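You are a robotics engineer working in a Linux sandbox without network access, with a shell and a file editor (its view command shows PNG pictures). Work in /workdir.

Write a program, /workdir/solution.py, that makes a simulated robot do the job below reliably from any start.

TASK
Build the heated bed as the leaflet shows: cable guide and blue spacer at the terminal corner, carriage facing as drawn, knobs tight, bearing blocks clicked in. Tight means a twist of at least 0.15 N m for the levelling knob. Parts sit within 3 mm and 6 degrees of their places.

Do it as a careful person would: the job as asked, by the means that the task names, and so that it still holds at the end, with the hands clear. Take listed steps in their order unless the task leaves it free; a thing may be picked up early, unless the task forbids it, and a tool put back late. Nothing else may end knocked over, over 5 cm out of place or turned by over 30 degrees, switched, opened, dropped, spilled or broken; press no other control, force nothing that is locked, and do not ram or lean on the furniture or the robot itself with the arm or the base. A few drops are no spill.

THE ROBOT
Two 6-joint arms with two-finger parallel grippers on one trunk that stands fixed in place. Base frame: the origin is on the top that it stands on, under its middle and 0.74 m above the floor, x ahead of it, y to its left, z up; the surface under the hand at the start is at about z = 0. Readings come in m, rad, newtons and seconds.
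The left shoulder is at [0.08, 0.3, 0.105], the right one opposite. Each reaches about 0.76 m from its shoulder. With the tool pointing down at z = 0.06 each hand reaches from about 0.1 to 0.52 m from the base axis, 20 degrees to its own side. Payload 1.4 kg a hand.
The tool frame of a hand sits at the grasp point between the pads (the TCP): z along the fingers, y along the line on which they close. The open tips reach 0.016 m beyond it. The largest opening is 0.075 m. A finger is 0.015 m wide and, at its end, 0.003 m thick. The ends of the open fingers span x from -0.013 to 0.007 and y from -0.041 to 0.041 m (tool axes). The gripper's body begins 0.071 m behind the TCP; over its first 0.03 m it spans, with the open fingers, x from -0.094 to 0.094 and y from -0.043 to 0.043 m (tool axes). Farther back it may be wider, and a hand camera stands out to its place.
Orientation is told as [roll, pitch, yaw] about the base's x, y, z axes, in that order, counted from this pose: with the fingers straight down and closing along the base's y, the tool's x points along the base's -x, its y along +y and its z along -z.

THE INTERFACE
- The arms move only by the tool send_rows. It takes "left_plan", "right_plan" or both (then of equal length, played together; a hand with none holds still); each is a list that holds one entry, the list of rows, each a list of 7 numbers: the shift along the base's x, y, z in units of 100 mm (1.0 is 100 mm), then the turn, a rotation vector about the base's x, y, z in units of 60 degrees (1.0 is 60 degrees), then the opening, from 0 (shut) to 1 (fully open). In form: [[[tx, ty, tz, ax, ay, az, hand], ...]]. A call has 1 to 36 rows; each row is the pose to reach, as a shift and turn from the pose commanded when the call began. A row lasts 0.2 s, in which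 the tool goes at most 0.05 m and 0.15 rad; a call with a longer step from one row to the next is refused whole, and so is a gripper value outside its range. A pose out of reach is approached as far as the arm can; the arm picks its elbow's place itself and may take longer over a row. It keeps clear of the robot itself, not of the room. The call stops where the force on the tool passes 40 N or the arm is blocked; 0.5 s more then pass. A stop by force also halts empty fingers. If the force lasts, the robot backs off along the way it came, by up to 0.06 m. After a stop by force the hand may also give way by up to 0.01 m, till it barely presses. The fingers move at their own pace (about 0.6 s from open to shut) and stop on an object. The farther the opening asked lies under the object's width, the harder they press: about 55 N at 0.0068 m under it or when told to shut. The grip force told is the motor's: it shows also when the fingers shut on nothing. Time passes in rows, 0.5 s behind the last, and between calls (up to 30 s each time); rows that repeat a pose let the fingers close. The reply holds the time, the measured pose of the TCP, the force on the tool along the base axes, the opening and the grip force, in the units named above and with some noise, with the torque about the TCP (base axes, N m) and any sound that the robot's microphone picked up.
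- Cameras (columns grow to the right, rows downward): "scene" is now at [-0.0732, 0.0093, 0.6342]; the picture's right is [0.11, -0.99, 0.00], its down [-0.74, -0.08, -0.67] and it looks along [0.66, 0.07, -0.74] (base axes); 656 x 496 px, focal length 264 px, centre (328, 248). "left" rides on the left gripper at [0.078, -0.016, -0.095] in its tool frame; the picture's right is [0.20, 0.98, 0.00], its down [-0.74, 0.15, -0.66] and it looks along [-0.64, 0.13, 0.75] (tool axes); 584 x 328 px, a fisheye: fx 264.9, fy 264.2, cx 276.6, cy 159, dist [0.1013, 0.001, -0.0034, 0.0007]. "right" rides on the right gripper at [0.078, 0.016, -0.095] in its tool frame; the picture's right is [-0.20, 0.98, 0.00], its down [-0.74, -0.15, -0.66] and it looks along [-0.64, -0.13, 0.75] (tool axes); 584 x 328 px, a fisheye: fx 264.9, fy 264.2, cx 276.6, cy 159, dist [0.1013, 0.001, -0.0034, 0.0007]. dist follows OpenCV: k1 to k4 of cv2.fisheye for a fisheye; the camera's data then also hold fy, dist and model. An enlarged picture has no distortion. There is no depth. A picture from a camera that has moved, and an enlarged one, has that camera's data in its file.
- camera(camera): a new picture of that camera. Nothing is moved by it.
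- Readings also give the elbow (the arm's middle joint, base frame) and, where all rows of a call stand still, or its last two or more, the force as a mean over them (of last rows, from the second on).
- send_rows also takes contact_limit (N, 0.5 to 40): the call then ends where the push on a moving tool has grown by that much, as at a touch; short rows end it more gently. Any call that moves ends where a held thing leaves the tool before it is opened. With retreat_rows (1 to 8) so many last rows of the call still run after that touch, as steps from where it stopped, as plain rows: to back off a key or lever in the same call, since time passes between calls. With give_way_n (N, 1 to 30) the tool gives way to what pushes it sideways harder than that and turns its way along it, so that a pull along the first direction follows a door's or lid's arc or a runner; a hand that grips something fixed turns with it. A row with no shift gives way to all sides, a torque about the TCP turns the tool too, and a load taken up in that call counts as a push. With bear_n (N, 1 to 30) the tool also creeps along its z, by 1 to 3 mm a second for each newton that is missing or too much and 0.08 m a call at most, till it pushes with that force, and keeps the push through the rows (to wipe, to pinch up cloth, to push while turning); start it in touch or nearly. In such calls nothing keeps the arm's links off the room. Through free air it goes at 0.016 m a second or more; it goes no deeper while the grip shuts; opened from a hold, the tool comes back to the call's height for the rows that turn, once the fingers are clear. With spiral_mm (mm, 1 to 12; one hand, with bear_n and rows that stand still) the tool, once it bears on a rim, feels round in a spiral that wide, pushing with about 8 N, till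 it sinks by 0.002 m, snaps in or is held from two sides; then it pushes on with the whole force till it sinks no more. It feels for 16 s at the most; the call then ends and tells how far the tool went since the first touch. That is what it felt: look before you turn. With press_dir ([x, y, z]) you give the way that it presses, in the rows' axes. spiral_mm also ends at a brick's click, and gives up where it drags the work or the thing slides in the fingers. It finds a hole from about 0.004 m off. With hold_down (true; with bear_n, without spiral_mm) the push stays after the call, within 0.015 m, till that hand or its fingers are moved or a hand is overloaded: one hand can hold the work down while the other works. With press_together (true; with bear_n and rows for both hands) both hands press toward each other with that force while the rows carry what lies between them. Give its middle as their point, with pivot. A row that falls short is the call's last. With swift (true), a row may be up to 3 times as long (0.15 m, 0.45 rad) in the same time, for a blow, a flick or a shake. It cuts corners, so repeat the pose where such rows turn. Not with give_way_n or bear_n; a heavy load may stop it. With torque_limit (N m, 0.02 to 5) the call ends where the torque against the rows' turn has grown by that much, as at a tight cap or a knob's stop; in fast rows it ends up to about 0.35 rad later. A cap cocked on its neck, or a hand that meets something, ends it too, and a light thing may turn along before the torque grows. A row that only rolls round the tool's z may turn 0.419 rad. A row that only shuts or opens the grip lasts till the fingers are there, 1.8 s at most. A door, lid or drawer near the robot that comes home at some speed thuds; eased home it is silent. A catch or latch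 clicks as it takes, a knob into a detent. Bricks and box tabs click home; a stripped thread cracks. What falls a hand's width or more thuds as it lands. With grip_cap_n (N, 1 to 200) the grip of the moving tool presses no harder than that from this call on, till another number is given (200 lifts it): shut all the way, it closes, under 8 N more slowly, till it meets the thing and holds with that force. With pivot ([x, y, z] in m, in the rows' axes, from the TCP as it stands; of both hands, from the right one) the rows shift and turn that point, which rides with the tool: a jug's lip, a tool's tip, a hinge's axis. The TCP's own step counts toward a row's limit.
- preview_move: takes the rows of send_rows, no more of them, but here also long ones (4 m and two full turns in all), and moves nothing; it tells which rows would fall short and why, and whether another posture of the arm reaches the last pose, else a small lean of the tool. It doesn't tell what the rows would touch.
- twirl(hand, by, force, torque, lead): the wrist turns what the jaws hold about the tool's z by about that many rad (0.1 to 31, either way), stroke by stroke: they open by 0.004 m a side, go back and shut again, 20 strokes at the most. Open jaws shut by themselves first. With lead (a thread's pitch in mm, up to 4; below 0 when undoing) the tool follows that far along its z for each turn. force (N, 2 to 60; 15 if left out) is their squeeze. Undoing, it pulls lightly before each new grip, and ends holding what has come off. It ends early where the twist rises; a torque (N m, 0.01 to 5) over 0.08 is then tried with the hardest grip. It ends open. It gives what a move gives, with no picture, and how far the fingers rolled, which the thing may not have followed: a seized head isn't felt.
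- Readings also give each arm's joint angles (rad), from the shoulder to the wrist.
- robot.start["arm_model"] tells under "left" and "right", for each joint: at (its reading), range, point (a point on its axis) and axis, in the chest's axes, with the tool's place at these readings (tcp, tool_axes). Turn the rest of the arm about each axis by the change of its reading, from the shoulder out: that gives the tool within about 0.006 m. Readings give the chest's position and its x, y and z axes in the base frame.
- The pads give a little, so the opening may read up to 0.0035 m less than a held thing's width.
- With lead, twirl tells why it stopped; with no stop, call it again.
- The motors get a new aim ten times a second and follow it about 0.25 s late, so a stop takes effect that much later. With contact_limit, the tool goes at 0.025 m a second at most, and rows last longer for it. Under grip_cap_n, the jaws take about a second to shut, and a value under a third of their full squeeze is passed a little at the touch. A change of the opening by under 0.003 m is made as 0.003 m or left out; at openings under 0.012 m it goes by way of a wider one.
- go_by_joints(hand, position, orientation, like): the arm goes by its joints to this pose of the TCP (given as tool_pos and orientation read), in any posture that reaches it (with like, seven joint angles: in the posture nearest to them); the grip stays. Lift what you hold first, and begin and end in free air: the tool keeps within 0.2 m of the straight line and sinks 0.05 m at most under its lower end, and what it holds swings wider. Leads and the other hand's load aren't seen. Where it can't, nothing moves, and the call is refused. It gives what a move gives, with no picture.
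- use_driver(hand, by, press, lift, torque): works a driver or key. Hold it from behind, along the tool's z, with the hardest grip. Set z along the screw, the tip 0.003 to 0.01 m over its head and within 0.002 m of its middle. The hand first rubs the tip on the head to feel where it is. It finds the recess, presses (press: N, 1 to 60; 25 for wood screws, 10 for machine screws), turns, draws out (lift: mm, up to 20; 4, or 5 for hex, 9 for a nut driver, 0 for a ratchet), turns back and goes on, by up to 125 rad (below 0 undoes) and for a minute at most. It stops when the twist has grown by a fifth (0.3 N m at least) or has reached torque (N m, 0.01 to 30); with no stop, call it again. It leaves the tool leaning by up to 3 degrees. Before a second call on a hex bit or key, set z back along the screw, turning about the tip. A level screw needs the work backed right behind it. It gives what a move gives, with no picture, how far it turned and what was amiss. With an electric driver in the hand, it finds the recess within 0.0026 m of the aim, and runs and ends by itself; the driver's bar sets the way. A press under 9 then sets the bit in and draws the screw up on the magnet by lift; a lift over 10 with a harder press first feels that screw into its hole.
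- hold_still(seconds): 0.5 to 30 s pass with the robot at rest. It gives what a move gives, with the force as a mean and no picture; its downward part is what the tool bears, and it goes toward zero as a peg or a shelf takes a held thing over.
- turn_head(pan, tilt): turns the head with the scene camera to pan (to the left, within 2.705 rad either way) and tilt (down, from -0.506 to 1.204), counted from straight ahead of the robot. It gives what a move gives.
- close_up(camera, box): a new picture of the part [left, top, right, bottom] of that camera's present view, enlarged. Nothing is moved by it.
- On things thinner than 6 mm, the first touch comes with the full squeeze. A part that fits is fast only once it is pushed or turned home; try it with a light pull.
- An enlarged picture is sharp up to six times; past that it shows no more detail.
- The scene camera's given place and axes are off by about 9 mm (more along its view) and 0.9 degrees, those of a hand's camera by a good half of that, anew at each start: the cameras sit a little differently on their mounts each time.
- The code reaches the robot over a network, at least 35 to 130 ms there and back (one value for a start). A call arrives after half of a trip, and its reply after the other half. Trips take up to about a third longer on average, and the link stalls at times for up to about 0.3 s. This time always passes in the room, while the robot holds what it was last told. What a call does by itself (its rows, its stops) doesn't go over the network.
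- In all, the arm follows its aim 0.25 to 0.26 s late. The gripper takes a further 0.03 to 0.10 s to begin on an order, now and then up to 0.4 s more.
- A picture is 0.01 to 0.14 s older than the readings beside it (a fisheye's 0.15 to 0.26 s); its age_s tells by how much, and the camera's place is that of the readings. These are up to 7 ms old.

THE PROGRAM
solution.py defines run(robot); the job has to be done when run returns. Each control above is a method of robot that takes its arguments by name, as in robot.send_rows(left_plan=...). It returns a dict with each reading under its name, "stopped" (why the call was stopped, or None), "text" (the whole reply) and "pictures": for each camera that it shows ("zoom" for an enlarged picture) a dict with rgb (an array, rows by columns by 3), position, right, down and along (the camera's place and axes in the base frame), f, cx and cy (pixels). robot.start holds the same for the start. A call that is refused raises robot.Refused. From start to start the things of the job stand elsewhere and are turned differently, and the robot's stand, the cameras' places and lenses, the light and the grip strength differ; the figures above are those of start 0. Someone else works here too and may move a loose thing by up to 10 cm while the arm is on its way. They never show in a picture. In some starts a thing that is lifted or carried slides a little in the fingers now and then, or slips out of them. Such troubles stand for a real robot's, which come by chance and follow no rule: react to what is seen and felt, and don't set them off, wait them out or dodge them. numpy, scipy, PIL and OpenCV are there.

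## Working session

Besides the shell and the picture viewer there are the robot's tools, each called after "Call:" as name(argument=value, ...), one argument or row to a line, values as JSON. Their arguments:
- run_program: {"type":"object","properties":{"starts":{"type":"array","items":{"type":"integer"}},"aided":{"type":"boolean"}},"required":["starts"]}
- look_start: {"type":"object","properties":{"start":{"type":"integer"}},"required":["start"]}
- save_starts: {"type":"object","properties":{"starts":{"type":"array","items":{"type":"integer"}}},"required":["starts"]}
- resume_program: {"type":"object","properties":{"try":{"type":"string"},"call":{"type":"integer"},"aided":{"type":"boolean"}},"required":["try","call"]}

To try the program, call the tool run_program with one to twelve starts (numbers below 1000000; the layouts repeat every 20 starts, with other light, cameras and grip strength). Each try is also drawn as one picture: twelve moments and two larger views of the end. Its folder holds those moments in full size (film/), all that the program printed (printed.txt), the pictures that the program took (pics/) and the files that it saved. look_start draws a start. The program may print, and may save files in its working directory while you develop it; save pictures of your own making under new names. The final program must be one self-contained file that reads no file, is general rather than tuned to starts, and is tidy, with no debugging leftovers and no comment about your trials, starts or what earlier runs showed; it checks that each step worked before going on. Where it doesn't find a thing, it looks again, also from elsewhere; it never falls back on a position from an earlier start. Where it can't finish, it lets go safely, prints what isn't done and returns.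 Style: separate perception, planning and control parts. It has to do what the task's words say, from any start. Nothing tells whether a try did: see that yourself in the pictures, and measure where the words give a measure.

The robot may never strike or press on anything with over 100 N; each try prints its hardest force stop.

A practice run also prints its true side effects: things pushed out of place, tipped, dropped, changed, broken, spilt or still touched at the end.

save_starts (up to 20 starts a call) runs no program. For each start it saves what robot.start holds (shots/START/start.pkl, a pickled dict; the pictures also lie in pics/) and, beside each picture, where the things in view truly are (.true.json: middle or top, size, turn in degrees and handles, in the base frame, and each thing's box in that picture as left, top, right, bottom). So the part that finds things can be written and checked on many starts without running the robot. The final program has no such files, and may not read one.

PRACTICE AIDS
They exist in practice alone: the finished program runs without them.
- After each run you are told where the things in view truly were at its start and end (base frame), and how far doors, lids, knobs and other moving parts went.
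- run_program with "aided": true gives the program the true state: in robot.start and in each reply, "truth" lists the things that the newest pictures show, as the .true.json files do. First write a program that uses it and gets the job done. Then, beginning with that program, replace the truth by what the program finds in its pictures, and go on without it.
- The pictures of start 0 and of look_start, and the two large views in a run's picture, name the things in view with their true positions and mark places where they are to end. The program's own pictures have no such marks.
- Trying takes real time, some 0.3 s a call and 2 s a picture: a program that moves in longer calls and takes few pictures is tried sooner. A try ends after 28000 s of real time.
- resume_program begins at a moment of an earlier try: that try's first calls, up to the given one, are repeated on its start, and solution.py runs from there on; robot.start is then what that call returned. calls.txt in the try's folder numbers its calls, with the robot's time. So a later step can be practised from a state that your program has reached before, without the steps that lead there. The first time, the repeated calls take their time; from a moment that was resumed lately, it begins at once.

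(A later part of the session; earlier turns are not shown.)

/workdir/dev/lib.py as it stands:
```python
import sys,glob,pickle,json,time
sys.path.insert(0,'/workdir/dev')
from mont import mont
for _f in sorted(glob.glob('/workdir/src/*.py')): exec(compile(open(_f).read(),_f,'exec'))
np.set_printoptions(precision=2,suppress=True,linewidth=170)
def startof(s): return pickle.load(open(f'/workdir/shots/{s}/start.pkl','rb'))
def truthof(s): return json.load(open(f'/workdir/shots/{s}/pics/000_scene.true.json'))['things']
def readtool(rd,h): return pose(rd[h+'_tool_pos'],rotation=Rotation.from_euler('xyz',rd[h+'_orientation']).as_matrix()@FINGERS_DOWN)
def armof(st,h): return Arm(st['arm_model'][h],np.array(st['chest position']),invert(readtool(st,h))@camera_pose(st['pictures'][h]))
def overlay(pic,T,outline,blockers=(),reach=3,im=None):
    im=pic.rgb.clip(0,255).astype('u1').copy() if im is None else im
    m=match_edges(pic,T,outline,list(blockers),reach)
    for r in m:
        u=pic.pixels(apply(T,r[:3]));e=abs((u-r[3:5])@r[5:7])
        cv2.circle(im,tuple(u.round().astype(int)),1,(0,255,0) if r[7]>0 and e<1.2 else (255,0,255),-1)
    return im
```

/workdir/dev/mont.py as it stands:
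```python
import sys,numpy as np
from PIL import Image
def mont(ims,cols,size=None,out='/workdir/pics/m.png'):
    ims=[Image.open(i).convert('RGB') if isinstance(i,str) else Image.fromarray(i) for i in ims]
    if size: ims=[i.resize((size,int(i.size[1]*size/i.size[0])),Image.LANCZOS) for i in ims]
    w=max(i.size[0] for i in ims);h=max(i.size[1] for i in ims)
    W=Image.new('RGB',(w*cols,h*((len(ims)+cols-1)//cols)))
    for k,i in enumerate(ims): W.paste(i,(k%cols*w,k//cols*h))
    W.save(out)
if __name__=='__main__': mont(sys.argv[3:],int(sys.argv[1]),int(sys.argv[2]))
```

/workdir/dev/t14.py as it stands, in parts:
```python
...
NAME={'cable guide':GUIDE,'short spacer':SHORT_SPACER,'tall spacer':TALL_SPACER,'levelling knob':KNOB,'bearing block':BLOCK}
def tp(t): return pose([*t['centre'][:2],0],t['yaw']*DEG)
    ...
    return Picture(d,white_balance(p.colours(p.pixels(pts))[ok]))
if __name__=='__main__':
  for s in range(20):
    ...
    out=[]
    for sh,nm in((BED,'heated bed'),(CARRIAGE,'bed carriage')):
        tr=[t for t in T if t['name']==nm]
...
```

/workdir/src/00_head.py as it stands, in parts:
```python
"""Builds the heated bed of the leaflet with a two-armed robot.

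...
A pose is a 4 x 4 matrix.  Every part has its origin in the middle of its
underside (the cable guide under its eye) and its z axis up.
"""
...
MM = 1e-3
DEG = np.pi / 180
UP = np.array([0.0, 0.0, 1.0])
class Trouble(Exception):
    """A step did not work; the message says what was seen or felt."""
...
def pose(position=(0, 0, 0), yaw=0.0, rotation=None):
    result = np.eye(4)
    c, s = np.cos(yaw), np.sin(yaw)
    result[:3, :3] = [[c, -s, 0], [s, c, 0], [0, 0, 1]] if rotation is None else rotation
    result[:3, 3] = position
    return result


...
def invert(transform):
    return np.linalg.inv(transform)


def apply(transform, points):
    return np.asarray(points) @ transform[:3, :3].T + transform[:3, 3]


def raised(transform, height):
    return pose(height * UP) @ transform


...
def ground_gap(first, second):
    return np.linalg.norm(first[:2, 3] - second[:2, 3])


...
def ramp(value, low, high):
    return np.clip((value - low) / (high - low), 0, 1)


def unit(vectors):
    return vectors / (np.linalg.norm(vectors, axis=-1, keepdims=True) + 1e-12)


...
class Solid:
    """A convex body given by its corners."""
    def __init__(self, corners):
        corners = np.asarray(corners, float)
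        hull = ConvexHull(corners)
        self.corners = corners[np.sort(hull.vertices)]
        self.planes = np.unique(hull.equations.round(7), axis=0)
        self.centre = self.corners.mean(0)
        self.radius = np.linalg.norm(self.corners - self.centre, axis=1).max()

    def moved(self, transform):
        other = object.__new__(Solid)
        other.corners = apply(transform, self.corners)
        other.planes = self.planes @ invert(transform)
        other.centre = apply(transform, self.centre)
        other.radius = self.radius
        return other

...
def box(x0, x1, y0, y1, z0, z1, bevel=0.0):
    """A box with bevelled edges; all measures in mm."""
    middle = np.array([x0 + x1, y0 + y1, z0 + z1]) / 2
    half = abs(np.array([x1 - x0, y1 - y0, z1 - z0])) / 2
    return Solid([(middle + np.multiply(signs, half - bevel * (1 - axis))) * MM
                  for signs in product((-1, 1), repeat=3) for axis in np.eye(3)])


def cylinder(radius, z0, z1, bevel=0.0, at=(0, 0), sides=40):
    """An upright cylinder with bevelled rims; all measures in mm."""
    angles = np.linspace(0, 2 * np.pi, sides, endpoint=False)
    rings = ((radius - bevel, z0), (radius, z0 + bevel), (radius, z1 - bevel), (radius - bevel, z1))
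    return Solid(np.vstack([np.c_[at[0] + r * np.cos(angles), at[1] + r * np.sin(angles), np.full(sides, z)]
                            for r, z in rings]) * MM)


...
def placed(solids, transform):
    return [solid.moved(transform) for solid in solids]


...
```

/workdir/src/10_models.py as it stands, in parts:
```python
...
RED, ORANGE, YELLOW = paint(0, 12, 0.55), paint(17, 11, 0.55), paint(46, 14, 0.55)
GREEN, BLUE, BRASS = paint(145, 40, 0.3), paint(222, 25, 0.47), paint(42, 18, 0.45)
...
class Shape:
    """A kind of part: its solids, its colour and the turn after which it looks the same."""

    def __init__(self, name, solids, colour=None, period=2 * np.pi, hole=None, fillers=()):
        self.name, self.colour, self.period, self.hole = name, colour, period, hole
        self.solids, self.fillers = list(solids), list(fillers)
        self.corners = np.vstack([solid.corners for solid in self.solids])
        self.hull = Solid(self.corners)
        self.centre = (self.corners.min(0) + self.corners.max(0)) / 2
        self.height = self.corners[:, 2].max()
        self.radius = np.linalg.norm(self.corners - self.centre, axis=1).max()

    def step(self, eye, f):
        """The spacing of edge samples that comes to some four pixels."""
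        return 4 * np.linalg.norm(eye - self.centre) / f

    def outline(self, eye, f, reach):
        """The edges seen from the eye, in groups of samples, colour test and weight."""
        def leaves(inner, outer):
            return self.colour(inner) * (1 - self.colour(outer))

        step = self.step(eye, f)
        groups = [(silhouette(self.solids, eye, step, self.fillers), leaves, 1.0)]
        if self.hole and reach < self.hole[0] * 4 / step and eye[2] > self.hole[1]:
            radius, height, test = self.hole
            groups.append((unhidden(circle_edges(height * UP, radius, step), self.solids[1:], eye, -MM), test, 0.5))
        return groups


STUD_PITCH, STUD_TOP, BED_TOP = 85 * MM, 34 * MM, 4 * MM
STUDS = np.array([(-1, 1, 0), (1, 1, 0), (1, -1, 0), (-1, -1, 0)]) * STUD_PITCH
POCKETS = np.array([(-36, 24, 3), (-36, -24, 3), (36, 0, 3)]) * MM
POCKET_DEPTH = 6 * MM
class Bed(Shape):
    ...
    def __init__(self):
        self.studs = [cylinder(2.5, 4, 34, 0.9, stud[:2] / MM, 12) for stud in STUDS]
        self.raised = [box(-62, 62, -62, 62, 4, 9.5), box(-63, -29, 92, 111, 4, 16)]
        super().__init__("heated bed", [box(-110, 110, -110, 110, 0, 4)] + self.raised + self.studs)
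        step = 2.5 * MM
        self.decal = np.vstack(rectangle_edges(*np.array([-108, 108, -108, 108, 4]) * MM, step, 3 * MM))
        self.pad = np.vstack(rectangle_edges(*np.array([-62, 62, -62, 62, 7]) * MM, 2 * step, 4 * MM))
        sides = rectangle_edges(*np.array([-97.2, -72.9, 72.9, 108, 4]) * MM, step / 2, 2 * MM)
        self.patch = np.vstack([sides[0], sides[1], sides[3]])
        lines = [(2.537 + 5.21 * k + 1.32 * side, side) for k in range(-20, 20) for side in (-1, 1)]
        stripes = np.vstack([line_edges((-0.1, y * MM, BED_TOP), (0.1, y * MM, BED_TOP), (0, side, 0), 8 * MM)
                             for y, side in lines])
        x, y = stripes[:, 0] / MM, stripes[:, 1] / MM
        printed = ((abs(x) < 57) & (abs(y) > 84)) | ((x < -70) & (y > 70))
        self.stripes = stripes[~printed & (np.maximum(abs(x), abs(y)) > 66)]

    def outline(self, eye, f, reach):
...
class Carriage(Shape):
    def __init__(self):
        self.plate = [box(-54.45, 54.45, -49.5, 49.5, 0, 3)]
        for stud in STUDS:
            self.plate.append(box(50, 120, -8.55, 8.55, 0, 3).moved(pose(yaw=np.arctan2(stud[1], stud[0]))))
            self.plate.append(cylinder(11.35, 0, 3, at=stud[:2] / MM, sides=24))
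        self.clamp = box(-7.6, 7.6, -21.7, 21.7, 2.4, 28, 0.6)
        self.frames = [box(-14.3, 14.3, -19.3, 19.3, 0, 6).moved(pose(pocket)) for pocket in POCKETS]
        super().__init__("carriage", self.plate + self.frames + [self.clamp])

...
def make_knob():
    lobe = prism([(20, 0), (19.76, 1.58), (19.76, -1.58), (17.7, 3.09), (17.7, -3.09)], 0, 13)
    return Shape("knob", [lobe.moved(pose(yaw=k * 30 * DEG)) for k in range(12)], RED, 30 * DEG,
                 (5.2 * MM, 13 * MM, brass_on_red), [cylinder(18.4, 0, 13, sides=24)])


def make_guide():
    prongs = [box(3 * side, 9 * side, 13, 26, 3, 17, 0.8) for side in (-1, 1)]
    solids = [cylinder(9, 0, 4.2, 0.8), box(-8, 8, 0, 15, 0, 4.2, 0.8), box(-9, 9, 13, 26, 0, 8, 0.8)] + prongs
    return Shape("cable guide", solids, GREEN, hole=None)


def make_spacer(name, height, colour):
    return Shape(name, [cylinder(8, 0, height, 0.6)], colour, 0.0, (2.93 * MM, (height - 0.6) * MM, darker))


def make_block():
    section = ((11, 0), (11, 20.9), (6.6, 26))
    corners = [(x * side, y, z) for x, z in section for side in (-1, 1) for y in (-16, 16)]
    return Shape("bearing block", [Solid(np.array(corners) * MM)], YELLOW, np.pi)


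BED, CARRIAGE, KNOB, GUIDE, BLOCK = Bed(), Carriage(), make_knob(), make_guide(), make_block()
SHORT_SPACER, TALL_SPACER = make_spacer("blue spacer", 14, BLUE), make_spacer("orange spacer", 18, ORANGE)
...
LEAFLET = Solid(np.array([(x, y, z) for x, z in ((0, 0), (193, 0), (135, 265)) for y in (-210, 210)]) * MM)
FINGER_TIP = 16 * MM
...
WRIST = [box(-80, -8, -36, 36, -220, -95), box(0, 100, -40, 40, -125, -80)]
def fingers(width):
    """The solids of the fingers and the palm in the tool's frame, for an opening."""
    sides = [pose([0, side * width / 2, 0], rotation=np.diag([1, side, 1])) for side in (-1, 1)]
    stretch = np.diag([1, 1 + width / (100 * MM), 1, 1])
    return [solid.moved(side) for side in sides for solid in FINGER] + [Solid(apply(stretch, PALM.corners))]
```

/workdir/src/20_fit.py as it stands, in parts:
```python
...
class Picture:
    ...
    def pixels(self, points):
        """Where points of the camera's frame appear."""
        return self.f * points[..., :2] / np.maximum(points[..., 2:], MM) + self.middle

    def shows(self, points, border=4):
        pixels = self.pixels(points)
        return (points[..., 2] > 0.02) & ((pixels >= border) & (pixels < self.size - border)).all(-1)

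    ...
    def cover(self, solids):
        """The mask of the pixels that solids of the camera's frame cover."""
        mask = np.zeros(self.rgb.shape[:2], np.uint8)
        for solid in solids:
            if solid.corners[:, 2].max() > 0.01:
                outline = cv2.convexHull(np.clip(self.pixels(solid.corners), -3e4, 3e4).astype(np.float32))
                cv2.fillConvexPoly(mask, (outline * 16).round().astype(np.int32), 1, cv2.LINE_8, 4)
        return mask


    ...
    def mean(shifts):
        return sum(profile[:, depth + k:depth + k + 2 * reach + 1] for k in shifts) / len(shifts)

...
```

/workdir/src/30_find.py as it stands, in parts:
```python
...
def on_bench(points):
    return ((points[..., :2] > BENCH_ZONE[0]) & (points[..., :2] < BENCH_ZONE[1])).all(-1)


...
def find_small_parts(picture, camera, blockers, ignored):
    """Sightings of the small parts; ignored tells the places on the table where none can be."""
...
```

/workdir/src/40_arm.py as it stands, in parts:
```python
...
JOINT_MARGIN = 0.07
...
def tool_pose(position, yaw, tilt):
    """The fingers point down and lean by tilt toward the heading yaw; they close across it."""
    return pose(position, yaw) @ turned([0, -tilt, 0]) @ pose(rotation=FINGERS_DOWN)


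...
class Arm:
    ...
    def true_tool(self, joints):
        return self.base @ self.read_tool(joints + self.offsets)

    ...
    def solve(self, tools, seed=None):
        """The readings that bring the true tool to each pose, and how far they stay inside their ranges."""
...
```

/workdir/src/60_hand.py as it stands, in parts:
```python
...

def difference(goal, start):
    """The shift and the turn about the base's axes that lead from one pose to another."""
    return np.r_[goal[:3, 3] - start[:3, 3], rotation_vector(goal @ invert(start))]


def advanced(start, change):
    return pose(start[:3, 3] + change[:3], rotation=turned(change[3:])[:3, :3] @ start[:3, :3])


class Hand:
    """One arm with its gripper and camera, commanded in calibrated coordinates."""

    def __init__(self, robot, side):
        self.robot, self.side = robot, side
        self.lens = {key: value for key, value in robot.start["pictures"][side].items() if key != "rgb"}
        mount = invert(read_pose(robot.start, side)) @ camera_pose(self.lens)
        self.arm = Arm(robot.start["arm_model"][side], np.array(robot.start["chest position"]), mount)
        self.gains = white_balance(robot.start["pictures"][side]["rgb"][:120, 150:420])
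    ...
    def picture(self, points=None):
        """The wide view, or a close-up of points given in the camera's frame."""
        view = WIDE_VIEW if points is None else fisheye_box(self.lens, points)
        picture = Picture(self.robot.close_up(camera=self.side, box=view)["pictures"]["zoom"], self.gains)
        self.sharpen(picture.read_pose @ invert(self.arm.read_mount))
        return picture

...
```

```bash
cd /workdir && python3 - <<'EOF'
s=open('src/20_fit.py').read()
s=s.replace('''                outline = cv2.convexHull(np.clip(self.pixels(solid.corners), -3e4, 3e4).astype(np.float32))
                cv2.fillConvexPoly(mask, (outline * 16).round().astype(np.int32), 1, cv2.LINE_8, 4)''','''                outline = cv2.convexHull(np.clip(self.pixels(solid.corners), -3e4, 3e4).astype(np.float32))
                outline -= 0.6 * unit(outline - outline.mean(0))
                cv2.fillConvexPoly(mask, (outline * 16).round().astype(np.int32), 1, cv2.LINE_8, 4)''')
open('src/20_fit.py','w').write(s)
s=open('src/10_models.py').read()
s=s.replace('''    def __init__(self, name, solids, colour=None, period=2 * np.pi, hole=None, fillers=()):
        self.name, self.colour, self.period, self.hole = name, colour, period, hole
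        self.solids, self.fillers = list(solids), list(fillers)
''','''    def __init__(self, name, solids, rough, colour=None, period=2 * np.pi, hole=None, fillers=()):
        self.name, self.colour, self.period, self.hole = name, colour, period, hole
        self.solids, self.rough, self.fillers = solids, rough, list(fillers)
''')
s=s.replace('''"""A kind of part: its solids, its colour and the turn after which it looks the same."""''','''"""A kind of part: its exact and rough solids, its colour and the turn after which it looks the same."""''')
s=s.replace('''        super().__init__("heated bed", [box(-110, 110, -110, 110, 0, 4)] + self.raised + self.studs)''','''        body = [box(-110, 110, -110, 110, 0, 4)] + self.raised
        super().__init__("heated bed", body + self.studs, body + [box(-2.5, 2.5, -2.5, 2.5, 4, 34).moved(pose(stud))
                                                                  for stud in STUDS])''')
s=s.replace('''        super().__init__("carriage", self.plate + self.frames + [self.clamp])''','''        arms = [box(-132, 132, -10, 10, 0, 3).moved(pose(yaw=side * 45 * DEG)) for side in (-1, 1)]
        super().__init__("carriage", self.plate + self.frames + [self.clamp],
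                         self.plate[:1] + arms + self.frames + [box(-8, 8, -22, 22, 3, 28)])''')
s=s.replace('''    return Shape("knob", [lobe.moved(pose(yaw=k * 30 * DEG)) for k in range(12)], RED, 30 * DEG,
                 (5.2''','''    return Shape("knob", [lobe.moved(pose(yaw=k * 30 * DEG)) for k in range(12)], [cylinder(20.4, 0, 13, sides=12)],
                 RED, 30 * DEG, (5.2''')
s=s.replace('''Shape("cable guide", solids, GREEN, hole=None)''','''Shape("cable guide", solids, [box(-9, 9, -9, 13, 0, 4.2), box(-9, 9, 13, 26, 0, 17)], GREEN)''')
s=s.replace('''    return Shape(name, [cylinder(8, 0, height, 0.6)], colour, 0.0, (2.93 * MM, (height - 0.6) * MM, darker))''','''    return Shape(name, [cylinder(8, 0, height, 0.6)], [cylinder(8.3, 0, height, sides=10)], colour, 0.0,
                 (2.93 * MM, (height - 0.6) * MM, darker))''')
s=s.replace('''    return Shape("bearing block", [Solid(np.array(corners) * MM)], YELLOW, np.pi)''','''    solids = [Solid(np.array(corners) * MM)]
    return Shape("bearing block", solids, solids, YELLOW, np.pi)''')
s+='''

# The arm's turret and the camera's mast, each with the berth that the robot gives it.
TURRET = [cylinder(58, 0, 200, sides=12), box(-37, 37, -101, 101, 0, 6)]
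MAST = [cylinder(52, 0, 60, sides=12), box(-100, 42, -42, 42, 0, 600)]
'''
open('src/10_models.py','w').write(s)
s=open('src/00_head.py').read()
s=s.replace('''        self.corners = corners[np.sort(hull.vertices)]
''','''        self.corners = corners[np.sort(hull.vertices)]
        pairs = np.unique(np.sort(hull.simplices[:, [0, 1, 1, 2, 2, 0]].reshape(-1, 2)), axis=0)
        self.seams = np.searchsorted(np.sort(hull.vertices), pairs)
''')
s=s.replace('''        other = object.__new__(Solid)
''','''        other = copy(self)
''').replace("        other.radius = self.radius\n","")
open('src/00_head.py','w').write(s)
EOF
cat > src/35_bench.py <<'EOF'


class Part:
    """A loose part and where it was last seen."""

    def __init__(self, shape, place):
        self.shape, self.pose = shape, place


Slot = namedtuple("Slot", "name shape seat entry")


def make_slots():
    """The leaflet's steps.  A seat is in the bed's frame; entry is the height over it at which a part engages."""
    def on_stud(name, shape, stud, height):
        return Slot(name, shape, pose(stud + height * UP), STUD_TOP - height)

    deck = BED_TOP + TALL_SPACER.height
    return [[on_stud("cable guide", GUIDE, STUDS[0], BED_TOP)],
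            [on_stud("blue spacer", SHORT_SPACER, STUDS[0], deck - SHORT_SPACER.height)],
            [on_stud(f"orange spacer {k}", TALL_SPACER, STUDS[k], BED_TOP) for k in (1, 2, 3)],
            [on_stud("carriage", CARRIAGE, np.zeros(3), deck)],
            [on_stud(f"knob {k + 1}", KNOB, STUDS[k], deck + 3 * MM) for k in range(4)],
            [Slot(f"bearing block {k + 1}", BLOCK, pose(POCKETS[k] + deck * UP), POCKET_DEPTH) for k in range(3)]]


class Bench:
    """What is known of the things on the table."""

    def __init__(self):
        self.bed = self.leaflet = None
        self.loose, self.mounted = [], []

    def parts(self, shape):
        return [part for part in self.loose if part.shape is shape]

    def mounted_solids(self, bed):
        return [solid for slot in self.mounted for solid in placed(slot.shape.rough, bed @ slot.seat)]

    def solids(self, without=None):
        """The rough solids of everything on the table."""
        solids = placed(BED.rough, self.bed) + self.mounted_solids(self.bed)
        if self.leaflet is not None:
            solids.append(LEAFLET.moved(self.leaflet))
        return solids + [solid for part in self.loose if part is not without
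                         for solid in placed(part.shape.rough, part.pose)]

    def out_of_bounds(self, point):
        """Whether a point lies off the bench or is only the place of a drawing on the leaflet."""
        if self.leaflet is not None:
            behind, aside, _ = apply(invert(self.leaflet), point)
            if behind > 0 and abs(aside) < 0.22 + 0.6 * behind:
                return True
        return not on_bench(point)

    def update(self, picture, camera, blockers):
        """Brings the list of small loose parts up to date with a picture; returns the parts that it shows."""
        to_camera = invert(camera)
        fixed = placed(BED.raised[1:] + self.mounted_solids(np.eye(4)), to_camera @ self.bed)
        blockers = blockers + [solid for solid in fixed if solid.radius < 0.04]
        hidden = picture.cover(blockers) > 0
        shown = []
        for sighting in find_small_parts(picture, camera, blockers, self.out_of_bounds):
            near = [part for part in self.parts(sighting.shape)
                    if part not in shown and ground_gap(part.pose, sighting.pose) < 0.03]
            if not near:
                near = [Part(sighting.shape, sighting.pose)]
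                self.loose += near
            shown.append(min(near, key=lambda part: ground_gap(part.pose, sighting.pose)))
            shown[-1].pose = sighting.pose
        for part in [part for part in self.loose if part not in shown and part.shape.colour]:
            hull = part.shape.hull.moved(to_camera @ part.pose)
            area = picture.cover([hull]) > 0
            if picture.shows(hull.corners).all() and area.sum() > 80 and hidden[area].mean() < 0.3:
                if part.shape.colour(picture.rgb[area]).mean() < 0.1:
                    self.loose.remove(part)
        return shown
EOF
cat > src/50_plan.py <<'EOF'


class Cluster:
    """Solids packed for quick distance checks."""

    def __init__(self, solids):
        self.planes = np.vstack([solid.planes for solid in solids]).astype(np.float32)
        self.starts = np.cumsum([0] + [len(solid.planes) for solid in solids[:-1]])
        self.corners = np.vstack([solid.corners for solid in solids])
        ends = np.vstack([solid.corners[solid.seams] for solid in solids])
        self.points = np.vstack([self.corners] + [ends[:, 0] + share * (ends[:, 1] - ends[:, 0])
                                                  for share in (0.2, 0.4, 0.6, 0.8)])

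    def distance(self, points):
        heights = self.planes[:, :3] @ points.T.astype(np.float32) + self.planes[:, 3:]
        return np.maximum.reduceat(heights, self.starts).min()

    def clearance(self, place, room):
        """A lower bound of the gap between these solids, at a pose, and those of the room."""
        return min(room.distance(apply(place, self.points)), self.distance(apply(invert(place), room.corners)))


def hand_body(opening, load=()):
    return Cluster(fingers(opening) + WRIST + list(load))


# How a shape is taken: where the fingertips come, the yaws of the tool with the width across, and the squeeze in N.
Grip = namedtuple("Grip", "point widths squeeze")
GRIPS = {
    GUIDE: Grip((0, 19.5, 5), {90: 18, -90: 18}, 20),
    SHORT_SPACER: Grip((0, 0, 4), {0: 16}, 8),
    TALL_SPACER: Grip((0, 0, 5.5), {0: 16}, 8),
    CARRIAGE: Grip((0, 0, 11), {90: 16, -90: 16}, 50),
    KNOB: Grip((0, 0, 3.5), {0: 40}, 25),
    BLOCK: Grip((0, 0, 9), {0: 32, 90: 22}, 40),
}
TILTS = np.array([-24, -12, 0, 8, 15, 22, 28, 35]) * DEG
TAKING_GAP, LEAVING_GAP = 14 * MM, 6 * MM
LOOK_HEIGHT, ENTRY_GAP = 40 * MM, 12 * MM

Hold = namedtuple("Hold", "arm yaw tilt")
Stance = namedtuple("Stance", "merit hold place tool")
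Leg = namedtuple("Leg", "part take leave slot")


def grasp_offset(shape, hold):
    """The tool's pose in the frame of the part that it holds."""
    tip = (np.array(GRIPS[shape].point) + 5.5 * abs(np.sin(hold.tilt)) * UP) * MM
    return tool_pose(tip, hold.yaw * DEG, hold.tilt) @ pose([-0.5 * MM, 0, -FINGER_TIP])


def grip_width(shape, hold):
    return GRIPS[shape].widths[hold.yaw] * MM


def twins(shape, place):
    """The poses in which a shape looks the same as in this one."""
    return np.array([place @ pose(yaw=yaw) for yaw in np.arange(0, 2 * np.pi - 0.01, shape.period or 15 * DEG)])


class Planner:
    """Chooses hands, grasps and ways.  permits(arm, joints) asks the robot whether it can take these postures."""

    def __init__(self, bench, arms, permits):
        self.bench, self.arms, self.permits = bench, arms, permits
        self.refused = []

    def room(self, without=None, near=None):
        solids = self.bench.solids(without) + placed(MAST, self.arms[0].base)
        solids += [solid for arm in self.arms for solid in placed(TURRET, arm.base @ pose(arm.foot))]
        if near is not None:
            solids.sort(key=lambda solid: solid.distance(near))
            solids = solids[:1] + [solid for solid in solids[1:] if solid.distance(near) < 0.17]
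        return Cluster(solids)

    def ease(self, hold, tools, rises):
        """The merit of each tool pose for the arm's joints, -inf where it can't move straight through the rises."""
        joints, room = hold.arm.solve(tools)
        for rise in rises:
            lifted = tools.copy()
            lifted[:, 2, 3] += rise
            room = np.minimum(room, hold.arm.solve(lifted, joints)[1])
        merit = np.minimum(room, 0.3) / 0.3 - 0.2 * abs(joints[:, 5]) - 1.5 * abs(hold.tilt - 10 * DEG)
        for arm, tool in self.refused:
            if arm is hold.arm:
                merit -= 2 * ((np.linalg.norm(tools[:, :3, 3] - tool[:3, 3], axis=1) < 0.02)
                              & (np.linalg.norm(tools[:, :3, :3] - tool[:3, :3], axis=(1, 2)) < 0.3))
        return np.where(room > JOINT_MARGIN, merit, -np.inf)

    def stances(self, shape, hold, places, gap, rise, room):
        """The best few ways to have the part at one of the places in this hold, the best first."""
        if ground_gap(places[0], pose(hold.arm.foot)) > 0.68:
            return []
        tools = places @ grasp_offset(shape, hold)
        merits = self.ease(hold, tools, [rise])
        body, found = hand_body(grip_width(shape, hold) + gap), []
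        behind_tips = body.corners[body.corners[:, 2] < 0]
        for index in np.argsort(-merits)[:np.isfinite(merits).sum()]:
            if len(found) >= 3 and found[2].merit >= merits[index]:
                break
            tool = tools[index]
            clearance = min(body.clearance(tool, room), body.clearance(raised(tool, rise), room),
                            apply(tool, behind_tips)[:, 2].min())
            if clearance > 1.5 * MM:
                found.append(Stance(merits[index] - 2 * ramp(clearance, 8 * MM, 0), hold, places[index], tool))
                found.sort(key=lambda stance: -stance.merit)
        return found

    def holds(self, shape, arms=None):
        return [Hold(arm, yaw, tilt) for arm in arms or self.arms for yaw in GRIPS[shape].widths for tilt in TILTS]

    def takes(self, part, arms=None):
        room = self.room(part, part.pose[:3, 3])
        places = twins(part.shape, part.pose)
        return [stance for hold in self.holds(part.shape, arms)
                for stance in self.stances(part.shape, hold, places, TAKING_GAP, LOOK_HEIGHT / 2, room)]

    def mountings(self, slot, holds):
        seat = self.bench.bed @ slot.seat
        room = self.room(None, seat[:3, 3])
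        return [stance for hold in holds for stance in
                self.stances(slot.shape, hold, twins(slot.shape, seat), LEAVING_GAP, slot.entry + ENTRY_GAP, room)]

    def allowed(self, stance, verdicts):
        """Whether the robot's own guard lets the arm take a stance; it is only asked near the robot's body."""
        key = id(stance)
        if key not in verdicts:
            arm, tool = stance.hold.arm, stance.tool
            axes = np.array([other.foot for other in self.arms] + [np.zeros(3)])
            offsets = (axes - tool[:3, 3]) * [1, 1, 0]
            nearest = offsets[np.argmin(np.linalg.norm(offsets, axis=1))]
            postures = arm.solve([raised(tool, LOOK_HEIGHT / 2), tool, pose(unit(nearest) * 4 * MM - 8 * MM * UP) @ tool])
            close = np.linalg.norm(nearest) < 0.24 or abs(postures[0][1, 0]) > 70 * DEG
            verdicts[key] = not close or self.permits(arm, postures[0])
        return verdicts[key]

    def first_allowed(self, choices):
        """Of (merit, stances, ...) tuples, the best one whose stances are all allowed."""
        verdicts = {}
        for choice in sorted(choices, key=lambda choice: -choice[0]):
            if len(verdicts) < 60 and all(self.allowed(stance, verdicts) for stance in choice[1]):
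                return choice
        return None

    def leg(self, parts, slot, arms=None):
        """The next move of one of the parts: to the slot, or else to a spot from which a hand can go on."""
        leaves = self.mountings(slot, self.holds(slot.shape))
        if not leaves:
            raise Trouble(f"no hand reaches the place of the {slot.name}")
        takes = [(part, take) for part in parts for take in self.takes(part, arms)]
        direct = self.first_allowed([(take.merit + 1.5 * leave.merit - ground_gap(take.place, leave.place),
                                      (take, leave), part)
                                     for part, take in takes for leave in leaves if take.hold == leave.hold])
        if direct and direct[0] > -4.5:
            return Leg(direct[2], *direct[1], slot)
        relay = self.relay(takes, leaves)
        if not relay and not direct:
            raise Trouble(f"no hand can take a {slot.shape.name} where it lies")
        return relay or Leg(direct[2], *direct[1], slot)

    def free_spots(self, part):
        """Places on the table with room for the part, the nearest first."""
        solids = self.bench.solids(part) + MAST + [solid for arm in self.arms for solid in placed(TURRET, pose(arm.foot))]
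        spots = np.array([(x, y, 2 * MM) for x in np.arange(0.11, 0.5, 0.025) for y in np.arange(-0.45, 0.53, 0.025)])
        gaps = np.min([solid.distance(spots + height * UP) for solid in solids for height in (0, 0.02)], axis=0)
        spots = spots[gaps > part.shape.radius + (8 * MM if part.shape is CARRIAGE else 22 * MM)] * [1, 1, 0]
        return spots[np.argsort(np.linalg.norm(spots - part.pose[:3, 3], axis=1))]

    def relay(self, takes, leaves):
        """A move to a free spot, at which one of the holds that serve the slot can take the part again."""
        choices = []
        leaves = sorted(leaves, key=lambda leave: -leave.merit)
        onwards = {leave.hold[:2]: leave for leave in reversed(leaves) if leave.merit > leaves[0].merit - 1}
        for arm in self.arms:
            first = self.first_allowed([(take.merit - ground_gap(take.place, leaves[0].place), [take], part)
                                        for part, take in takes if take.hold.arm is arm])
            if first:
                choices += [choice for onward in onwards.values()
                            for choice in self.relay_spots(first[2], first[1][0], onward)]
        best = self.first_allowed(choices)
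        return best and Leg(best[2], best[3], best[1][0], None)

    def relay_spots(self, part, take, onward):
        shape, spots = part.shape, self.free_spots(part)
        for hold in (take.hold, onward.hold):
            spots = spots[np.linalg.norm(spots - hold.arm.foot, axis=1) < 0.52]
        choices = []
        for spot in spots[:60:2]:
            places = np.array([pose(spot - apply(pose(yaw=yaw), shape.centre) * [1, 1, 0], yaw)
                               for yaw in np.arange(0, 360, 30) * DEG])
            merits = self.ease(take.hold, places @ grasp_offset(shape, take.hold), [LOOK_HEIGHT])
            again = self.ease(onward.hold, places @ grasp_offset(shape, onward.hold), [LOOK_HEIGHT])
            turns = round(shape.period / (30 * DEG)) or 1
            merits += np.tile(again.reshape(-1, turns).max(0), 12 // turns)
            if np.isfinite(merits.max()):
                place, room = places[merits.argmax()], self.room(part, spot)
                pair = (self.stances(shape, take.hold, place[None], TAKING_GAP, LOOK_HEIGHT, room)[:1]
                        + self.stances(shape, onward.hold, twins(shape, place), TAKING_GAP, LOOK_HEIGHT, room)[:1])
                if len(pair) == 2:
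                    way = ground_gap(part.pose, place) + ground_gap(place, onward.place)
                    choices.append((sum(stance.merit for stance in (take, onward, *pair)) - 2 * way, pair, part, take))
            if len(choices) >= 8:
                break
        return choices

    @staticmethod
    def lofted(arm, joints, body, height, radius=np.inf):
        """A posture near this one in which the hand is at least that high and at most that far out."""
        tool = arm.true_tool(joints)
        out = (tool[:3, 3] - arm.foot) * [1, 1, 0]
        options = []
        for lean, back in product((0, 0.12, 0.25, 0.4), (0, 0.03, 0.07, 0.12, -0.04)):
            option = advanced(tool, np.r_[-unit(out) * max(back, np.linalg.norm(out) - radius),
                                          lean * np.cross(unit(out), UP)])
            options.append((lean / 4 + abs(back), raised(option, max(0, height - apply(option, body.corners)[:, 2].min()))))
        options.sort(key=lambda option: option[0])
        postures, room = arm.solve([option[1] for option in options], joints)
        return postures[np.argmax(room > 0.03)] if room.max() > 0.03 else joints

    def route(self, arm, start, goal, body, without=None):
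        """Waypoints of a way through free air, as low and as direct as the things around allow."""
        room = self.room(without)

        def clearance(joints):
            tool = arm.true_tool(joints)
            return min(body.clearance(tool, room), apply(tool, body.corners)[:, 2].min())

        wanted = min(14 * MM, clearance(start) - MM, clearance(goal) - MM)
        best = (-np.inf, None)
        for radius, height in product((np.inf, 0.42, 0.28), (0, 0.045, 0.06, 0.08, 0.11)):
            path = [self.lofted(arm, start, body, height), self.lofted(arm, start, body, height, radius),
                    self.lofted(arm, goal, body, height, radius), self.lofted(arm, goal, body, height), goal]
            path = [b for a, b in zip([start] + path, path) if abs(b - a).max() > 1e-3] or [goal]
            gap = np.inf
            for a, b in zip([start] + path, path):
                for joints in np.linspace(a, b, 2 + int((abs(b - a) * [8, 6, 5, 3, 3, 2]).sum() * 2))[1:]:
                    gap = min(gap, clearance(joints)) if gap > best[0] else gap
            if gap >= wanted:
                return path
            best = max(best, (gap, path), key=lambda entry: entry[0])
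        if best[0] < min(wanted, 2 * MM):
            raise Trouble("no clear way for the hand")
        return best[1]
EOF
python3 - <<'EOF'
s=open('/workdir/src/60_hand.py').read()
a=s.index("def difference");b=s.index("class Hand")
fn=s[a:b];s=s[:a]+s[b:]
open('/workdir/src/60_hand.py','w').write(s)
h=open('/workdir/src/00_head.py').read()
h=h.replace("def raised(",fn+"def raised(")
open('/workdir/src/00_head.py','w').write(h)
EOF
cat > dev/t16.py <<'EOF'
from t14 import *
NAME['bed carriage']=CARRIAGE
def benchof(s):
    T=truthof(s);b=Bench()
    for t in T:
        if t['name']=='heated bed': b.bed=tp(t)
        elif t['name']=='leaflet': b.leaflet=tp(t)@pose(yaw=90*DEG)@pose([-.0965,0,0])
        else: b.loose.append(Part(NAME[t['name']],tp(t)@pose([0,-.0085*(t['name']=='cable guide'),0])))
    return b
if __name__=='__main__':
  for s in map(int,sys.argv[1:]):
    st=startof(s);b=benchof(s);arms=[armof(st,h) for h in('right','left')];P=Planner(b,arms,lambda a,j:True);out=[];t0=time.time()
    for step in make_slots():
        for slot in sorted(step,key=lambda sl:-ground_gap(b.bed@sl.seat,pose(arms[0].foot))):
            for k in range(4):
                if not b.parts(slot.shape): out.append('none');break
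                try: leg=P.leg(b.parts(slot.shape),slot)
                except Trouble as e: out.append('!!'+str(e));break
                A=leg.take.hold.arm
                out.append('%s%s:%s%.0f(%.1f,%.1f)'%('' if leg.slot else '>',slot.name[:2],'RL'[arms.index(A)],leg.take.hold.tilt/DEG,leg.take.merit,leg.leave.merit))
                load=placed(slot.shape.rough,invert(grasp_offset(slot.shape,leg.take.hold)))
                q=A.solve([raised(leg.take.tool,.02),raised(leg.leave.tool,(slot.entry if leg.slot else 0)+.012)])[0]
                try: path=P.route(A,q[0],q[1],hand_body(.02,load),leg.part);out[-1]+='p%d'%len(path)
                except Trouble as e: out[-1]+='!!route'
                if leg.slot: b.loose.remove(leg.part);b.mounted.append(slot);break
                leg.part.pose=leg.leave.place
    print(s,'%.0fs'%(time.time()-t0),*out,flush=True)
EOF
(python3 dev/t16.py 0 1 2 3 4 5 6 7 8 9 > /tmp/a.txt 2>&1 &  python3 dev/t16.py 10 11 12 13 14 15 16 17 18 19 >/tmp/b.txt 2>&1; wait); cat /tmp/a.txt /tmp/b.txt
```

```text
0 31s ca:L8(0.8,0.2)p2 bl:L15(0.9,-0.3)p2 or:L8(0.9,0.3)p1 or:R8(0.9,0.2)p1 or:R8(0.9,0.3)p1 >ca:L8(0.9,0.7)p3 ca:L8(0.6,0.8)p3 kn:L15(0.5,0.7)p2 kn:R22(0.7,0.4)p3 kn:R15(0.8,0.5)p2 kn:R8(0.9,0.9)p1 be:R22(0.5,-0.7)p3 be:R28(0.2,-0.8)p3 be:R35(0.1,-1.0)p3
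1 30s ca:L8(0.7,0.1)p2 >bl:R-24(-0.0,-0.1)p3 bl:L15(0.9,-0.3)p2 or:R15(0.9,0.2)p1 or:R15(0.9,0.2)p1 or:R8(0.9,0.3)p1 ca:L8(0.1,0.8)p2 kn:L22(0.6,0.5)p2 kn:R15(0.8,0.5)p3 kn:R15(0.8,0.6)p2 kn:R8(0.9,0.9)p2 be:R15(0.7,-0.7)p3 be:R15(0.8,-0.6)p3 be:R22(0.6,-0.7)p3
2 28s ca:L15(0.7,0.1)p2 bl:L15(0.8,-0.3)p2 or:L8(0.9,0.2)p1 or:L8(0.9,0.3)p2 or:L8(0.9,0.3)p1 >ca:L8(0.9,0.6)p3 ca:L8(0.7,0.9)p3 kn:L8(0.9,0.9)p2 kn:L8(0.9,0.7)p1 kn:L22(0.6,0.7)p1 kn:R8(0.9,0.8)p1 be:L8(0.9,-0.3)p3 be:R35(0.1,-0.9)p3 be:R22(0.4,-0.6)p3
3 27s ca:R-12(0.4,-1.3)p1 bl:R22(0.5,-0.9)p1 or:L8(0.8,0.3)p1 or:R8(0.9,0.3)p2 or:R8(0.7,0.3)p1 >ca:L8(0.9,0.6)p1 ca:L8(0.7,0.8)p1 kn:R22(0.7,0.6)p1 kn:R15(0.8,0.8)p3 kn:R8(0.9,0.7)p2 kn:R8(0.9,0.9)p2 be:R8(0.9,-0.4)p3 be:R8(0.7,-0.3)p3 be:R15(0.8,-0.6)p3
4 18s ca:R8(0.9,-0.3)p2 bl:R8(0.9,-0.3)p1 or:R8(0.9,0.3)p1 or:R8(0.9,0.3)p2 or:R8(0.9,0.3)p1 ca:L8(0.8,0.7)p2 kn:R8(0.9,0.9)p2 kn:R8(0.9,0.8)p3 kn:R8(0.9,0.7)p2 none be:R8(0.8,-0.4)p3 be:R8(0.9,-0.5)p3 be:R15(0.9,-0.6)p3
5 28s ca:L8(0.8,-0.1)p1 bl:L15(0.9,-0.5)p1 or:L8(0.9,0.3)p2 or:L8(0.9,0.3)p2 or:R8(0.9,0.3)p1 ca:L8(0.8,0.6)p3 kn:L22(0.7,0.6)p1 kn:L22(0.7,0.4)p1 kn:R15(0.9,0.7)p2 kn:R8(0.9,0.9)p1 be:R22(0.6,-0.6)p3 be:R22(0.6,-0.6)p3 be:R15(0.1,-0.4)p3
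6 29s ca:R15(0.7,0.0)p1 bl:R15(0.9,-0.3)p1 or:L8(0.9,0.3)p2 or:R8(0.9,0.3)p1 or:R8(0.8,0.3)p1 >ca:L0(0.7,0.4)!!route ca:L8(0.7,0.8)p1 kn:L15(0.8,0.7)p3 kn:R15(0.8,0.7)p3 kn:R8(0.9,0.6)p3 kn:R8(0.9,0.9)p2 be:R15(0.7,-0.6)p3 be:R8(0.9,-0.4)p3 be:R15(0.7,-0.5)p3
7 26s >ca:R8(0.7,0.9)p3 ca:L8(0.9,0.1)p2 none or:R15(0.9,0.2)p1 or:R8(0.9,0.3)p1 or:R8(0.8,0.3)p1 >ca:L8(0.9,0.6)p3 ca:L8(0.7,0.8)p2 kn:R28(0.5,0.5)p2 kn:R15(0.9,0.7)p3 kn:R8(0.9,0.7)p2 kn:R8(0.9,0.9)p1 be:R15(0.7,-0.5)p3 be:R8(0.7,-0.5)p3 be:R28(0.5,-0.9)p3
8 27s ca:R-24(-0.7,-1.6)p3 bl:R28(0.1,-0.8)p1 or:L15(0.9,0.2)p1 or:R8(0.9,0.3)p1 or:R8(0.8,0.3)p1 ca:L8(0.4,0.8)p1 kn:L15(0.9,0.7)p2 kn:R15(0.8,0.7)p3 kn:R8(0.9,0.7)p2 kn:R8(0.9,0.9)p2 be:R15(0.8,-0.5)p3 be:R8(0.9,-0.4)p3 be:R8(0.7,-0.4)p3
9 27s >ca:R8(0.8,0.8)p1 ca:L8(0.7,0.1)p2 bl:L35(0.3,-0.8)p1 or:R22(0.7,0.0)p2 or:R15(0.8,0.2)p1 or:R8(0.8,0.3)p1 ca:L8(0.9,0.8)p2 kn:L35(0.3,-0.4)p2 kn:R22(0.6,0.4)p1 kn:R15(0.8,0.2)p3 kn:R8(0.9,0.9)p2 be:R22(0.4,-0.8)p3 be:R15(0.7,-0.6)p3 !!no hand can take a bearing block where it lies
10 26s ca:L8(0.7,0.1)p2 bl:L28(0.5,-0.6)p1 or:R22(0.7,0.0)p2 or:L15(0.9,0.2)p1 or:R8(0.9,0.3)p1 ca:L8(0.9,0.8)p2 kn:L28(0.2,0.3)p2 kn:R28(0.5,0.3)p2 kn:R28(0.5,0.2)p3 kn:R8(0.8,0.9)p1 be:R28(0.5,-0.9)p3 be:R22(0.7,-0.7)p3 !!no hand can take a bearing block where it lies
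11 20s ca:L22(0.7,-0.3)p2 bl:R15(0.7,-0.4)p1 or:R8(0.9,0.3)p1 or:R8(0.9,0.3)p1 or:R0(0.4,0.1)p3 ca:L-24(-0.4,-0.9)p3 kn:R15(0.8,0.8)p2 kn:R8(0.9,0.8)p2 kn:R15(0.4,0.7)p3 none be:R8(0.9,-0.4)p3 be:R8(0.9,-0.4)p3 !!no hand can take a bearing block where it lies
12 26s ca:L-12(-0.4,-1.0)p1 bl:L15(0.7,-0.4)p1 or:L8(0.9,0.3)p2 or:L15(0.8,0.2)p1 or:R15(0.9,0.2)p1 ca:L8(0.9,0.8)p2 kn:L8(0.9,0.8)p2 kn:L15(0.8,0.8)p2 kn:L28(0.5,0.5)p1 kn:R15(0.9,0.9)p1 be:L35(0.2,-1.1)p3 be:R35(-0.7,-1.2)p3 be:R35(0.3,-1.7)p3
13 30s >ca:R8(0.8,0.7)p3 ca:L8(0.7,0.1)p1 bl:R35(0.3,-0.8)p1 or:R15(0.9,0.2)p1 or:R8(0.9,0.3)p2 or:R8(0.9,0.3)p2 ca:L8(0.7,0.8)p3 kn:L8(0.9,0.8)p3 kn:R15(0.9,0.7)p3 kn:R15(0.8,0.6)p1 kn:R8(0.9,0.9)p2 be:R15(0.8,-0.5)p3 be:R22(0.6,-0.7)p3 be:R22(0.5,-0.7)p3
14 25s >ca:R8(0.9,0.7)p1 ca:L8(0.8,-0.0)p1 !!no hand can take a blue spacer where it lies or:L8(0.8,0.3)p1 or:R8(0.9,0.3)p2 or:R8(0.8,0.3)p1 ca:L8(0.7,0.7)p2 kn:R28(0.5,0.5)p2 kn:R15(0.8,0.5)p3 kn:R8(0.9,0.7)p1 kn:R8(0.9,0.9)p2 be:R15(0.6,-0.5)p3 be:R22(0.6,-0.8)p3 !!no hand can take a bearing block where it lies
15 26s ca:L8(0.9,0.1)p2 bl:R8(0.9,-0.3)p1 or:L15(0.9,0.2)p2 or:L15(0.5,0.2)p1 or:L22(0.7,0.0)p2 ca:L8(0.8,0.9)p2 kn:L35(0.3,-0.6)p3 kn:L35(-0.1,0.3)p1 kn:R22(0.7,-0.2)p2 kn:R8(0.9,0.8)p2 be:L28(0.4,-0.8)p3 be:R22(0.5,-0.7)p3 be:R22(0.5,-0.7)p3
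16 30s ca:R22(0.5,-0.5)p1 bl:R15(0.8,-1.1)p3 or:L8(0.9,0.3)p1 or:R15(0.9,0.2)p1 or:R8(0.8,0.3)p1 >ca:L8(0.9,0.6)p1 ca:L8(0.7,0.8)p2 kn:L15(0.8,0.7)p2 kn:L28(0.5,0.5)p2 kn:R22(0.7,0.4)p2 kn:R8(0.9,0.9)p1 be:R22(0.6,-0.9)p3 be:R15(0.8,-0.6)p3 be:R22(0.6,-0.7)p3
17 26s ca:L15(0.7,0.1)p2 bl:L15(0.9,-0.3)p2 or:L8(0.9,0.3)p1 or:L8(0.9,0.3)p2 or:R8(0.9,0.3)p1 ca:L8(0.4,0.9)p3 kn:L8(0.9,0.8)p2 kn:L28(0.5,0.3)p1 kn:R15(0.8,0.1)p1 kn:R8(0.9,0.9)p1 be:L15(0.3,-0.4)p3 be:R28(0.4,-0.8)p3 be:R15(0.5,-0.5)p3
18 26s ca:L8(0.8,0.0)p2 bl:R8(0.9,-0.3)p2 or:L15(0.9,0.2)p1 or:L8(0.9,0.3)p1 or:R22(0.7,0.0)p2 ca:L8(0.9,0.8)p2 kn:L35(0.2,-0.4)p3 kn:R28(0.5,-0.3)p3 kn:R28(0.5,-0.1)p2 kn:R8(0.9,0.9)p2 be:R28(0.4,-0.8)p3 be:R22(0.6,-0.7)p3 !!no hand can take a bearing block where it lies
19 31s >ca:R35(-0.1,0.2)!!route ca:L8(0.7,0.0)p3 bl:R15(0.7,-0.3)p1 or:L8(0.9,0.3)p1 or:R8(0.9,0.3)p2 or:R8(0.8,0.3)p1 ca:L8(0.8,0.8)p2 kn:L15(0.9,0.7)p2 kn:R15(0.8,0.7)p3 kn:R8(0.9,0.7)p2 kn:R8(0.8,0.9)p1 be:R8(0.8,-0.4)p3 be:R22(0.6,-0.6)p3 be:R28(0.3,-0.8)p3
```

```bash
cd /workdir && ls runs/009_start0 && cat runs/009_start0/solution.py | tail -25 && python3 dev/mont.py 3 440 $(ls runs/009_start0/*.png | grep -v film | head -9)
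```

```text
calls.txt
film
film.png
front.pkl
front.png
front2.pkl
front2.png
own_open.pkl
own_open.png
own_open_l.pkl
own_open_l.png
own_shut.pkl
own_shut.png
pics
printed.txt
side.pkl
side.png
side2.pkl
side2.png
solution.py
    p=r['pictures'][cam if box is None else 'zoom']
    Image.fromarray(p['rgb']).save(name+'.png')
    pickle.dump((dict(p),{k:v for k,v in r.items() if k!='pictures'}),open(name+'.pkl','wb'))
    if 0: print('snap',name,'real %.1f'%(time.time()-t),p['rgb'].shape,p['f'],p['cx'],p['cy'],p['along'])
    return p
def snap2(robot,hd,name,box):
    p=robot.close_up(camera=hd.h,box=[int(b) for b in box])
    pickle.dump((dict(p['pictures']['zoom']),{k:v for k,v in robot.hold_still(seconds=.5).items() if k!='pictures'}),open(name+'.pkl','wb'))
    Image.fromarray(p['pictures']['zoom']['rgb']).save(name+'.png')
def run(robot):
    r=H(robot,'right'); l=H(robot,'left')
    r.go([0.42,-0.25,0.07],tool(0,0),hold=2)
    snap2(robot,r,'own_open',[170,30,390,230])
    snap2(robot,l,'own_open_l',[170,30,390,230])
    r.go([0.42,-0.25,0.07],tool(0,0),op=.2,hold=4)
    snap2(robot,r,'own_shut',[200,60,360,220])
    l.go([0.35,0.14,0.10],tool(-90,25),op=1)
    r.go([0.35,-0.06,0.08],tool(0,0),op=.2,hold=2)
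    snap2(robot,l,'side',[160,30,400,270])
    r.go([0.35,-0.06,0.08],tool(90,0),op=.2,hold=2)
    snap2(robot,l,'front',[160,30,400,270])
    r.go([0.35,-0.06,0.08],tool(90,0),op=.6,hold=3)
    snap2(robot,l,'front2',[100,0,460,327])
    r.go([0.35,-0.06,0.08],tool(0,0),op=.2,hold=2)
    snap2(robot,l,'side2',[100,0,460,327])
```

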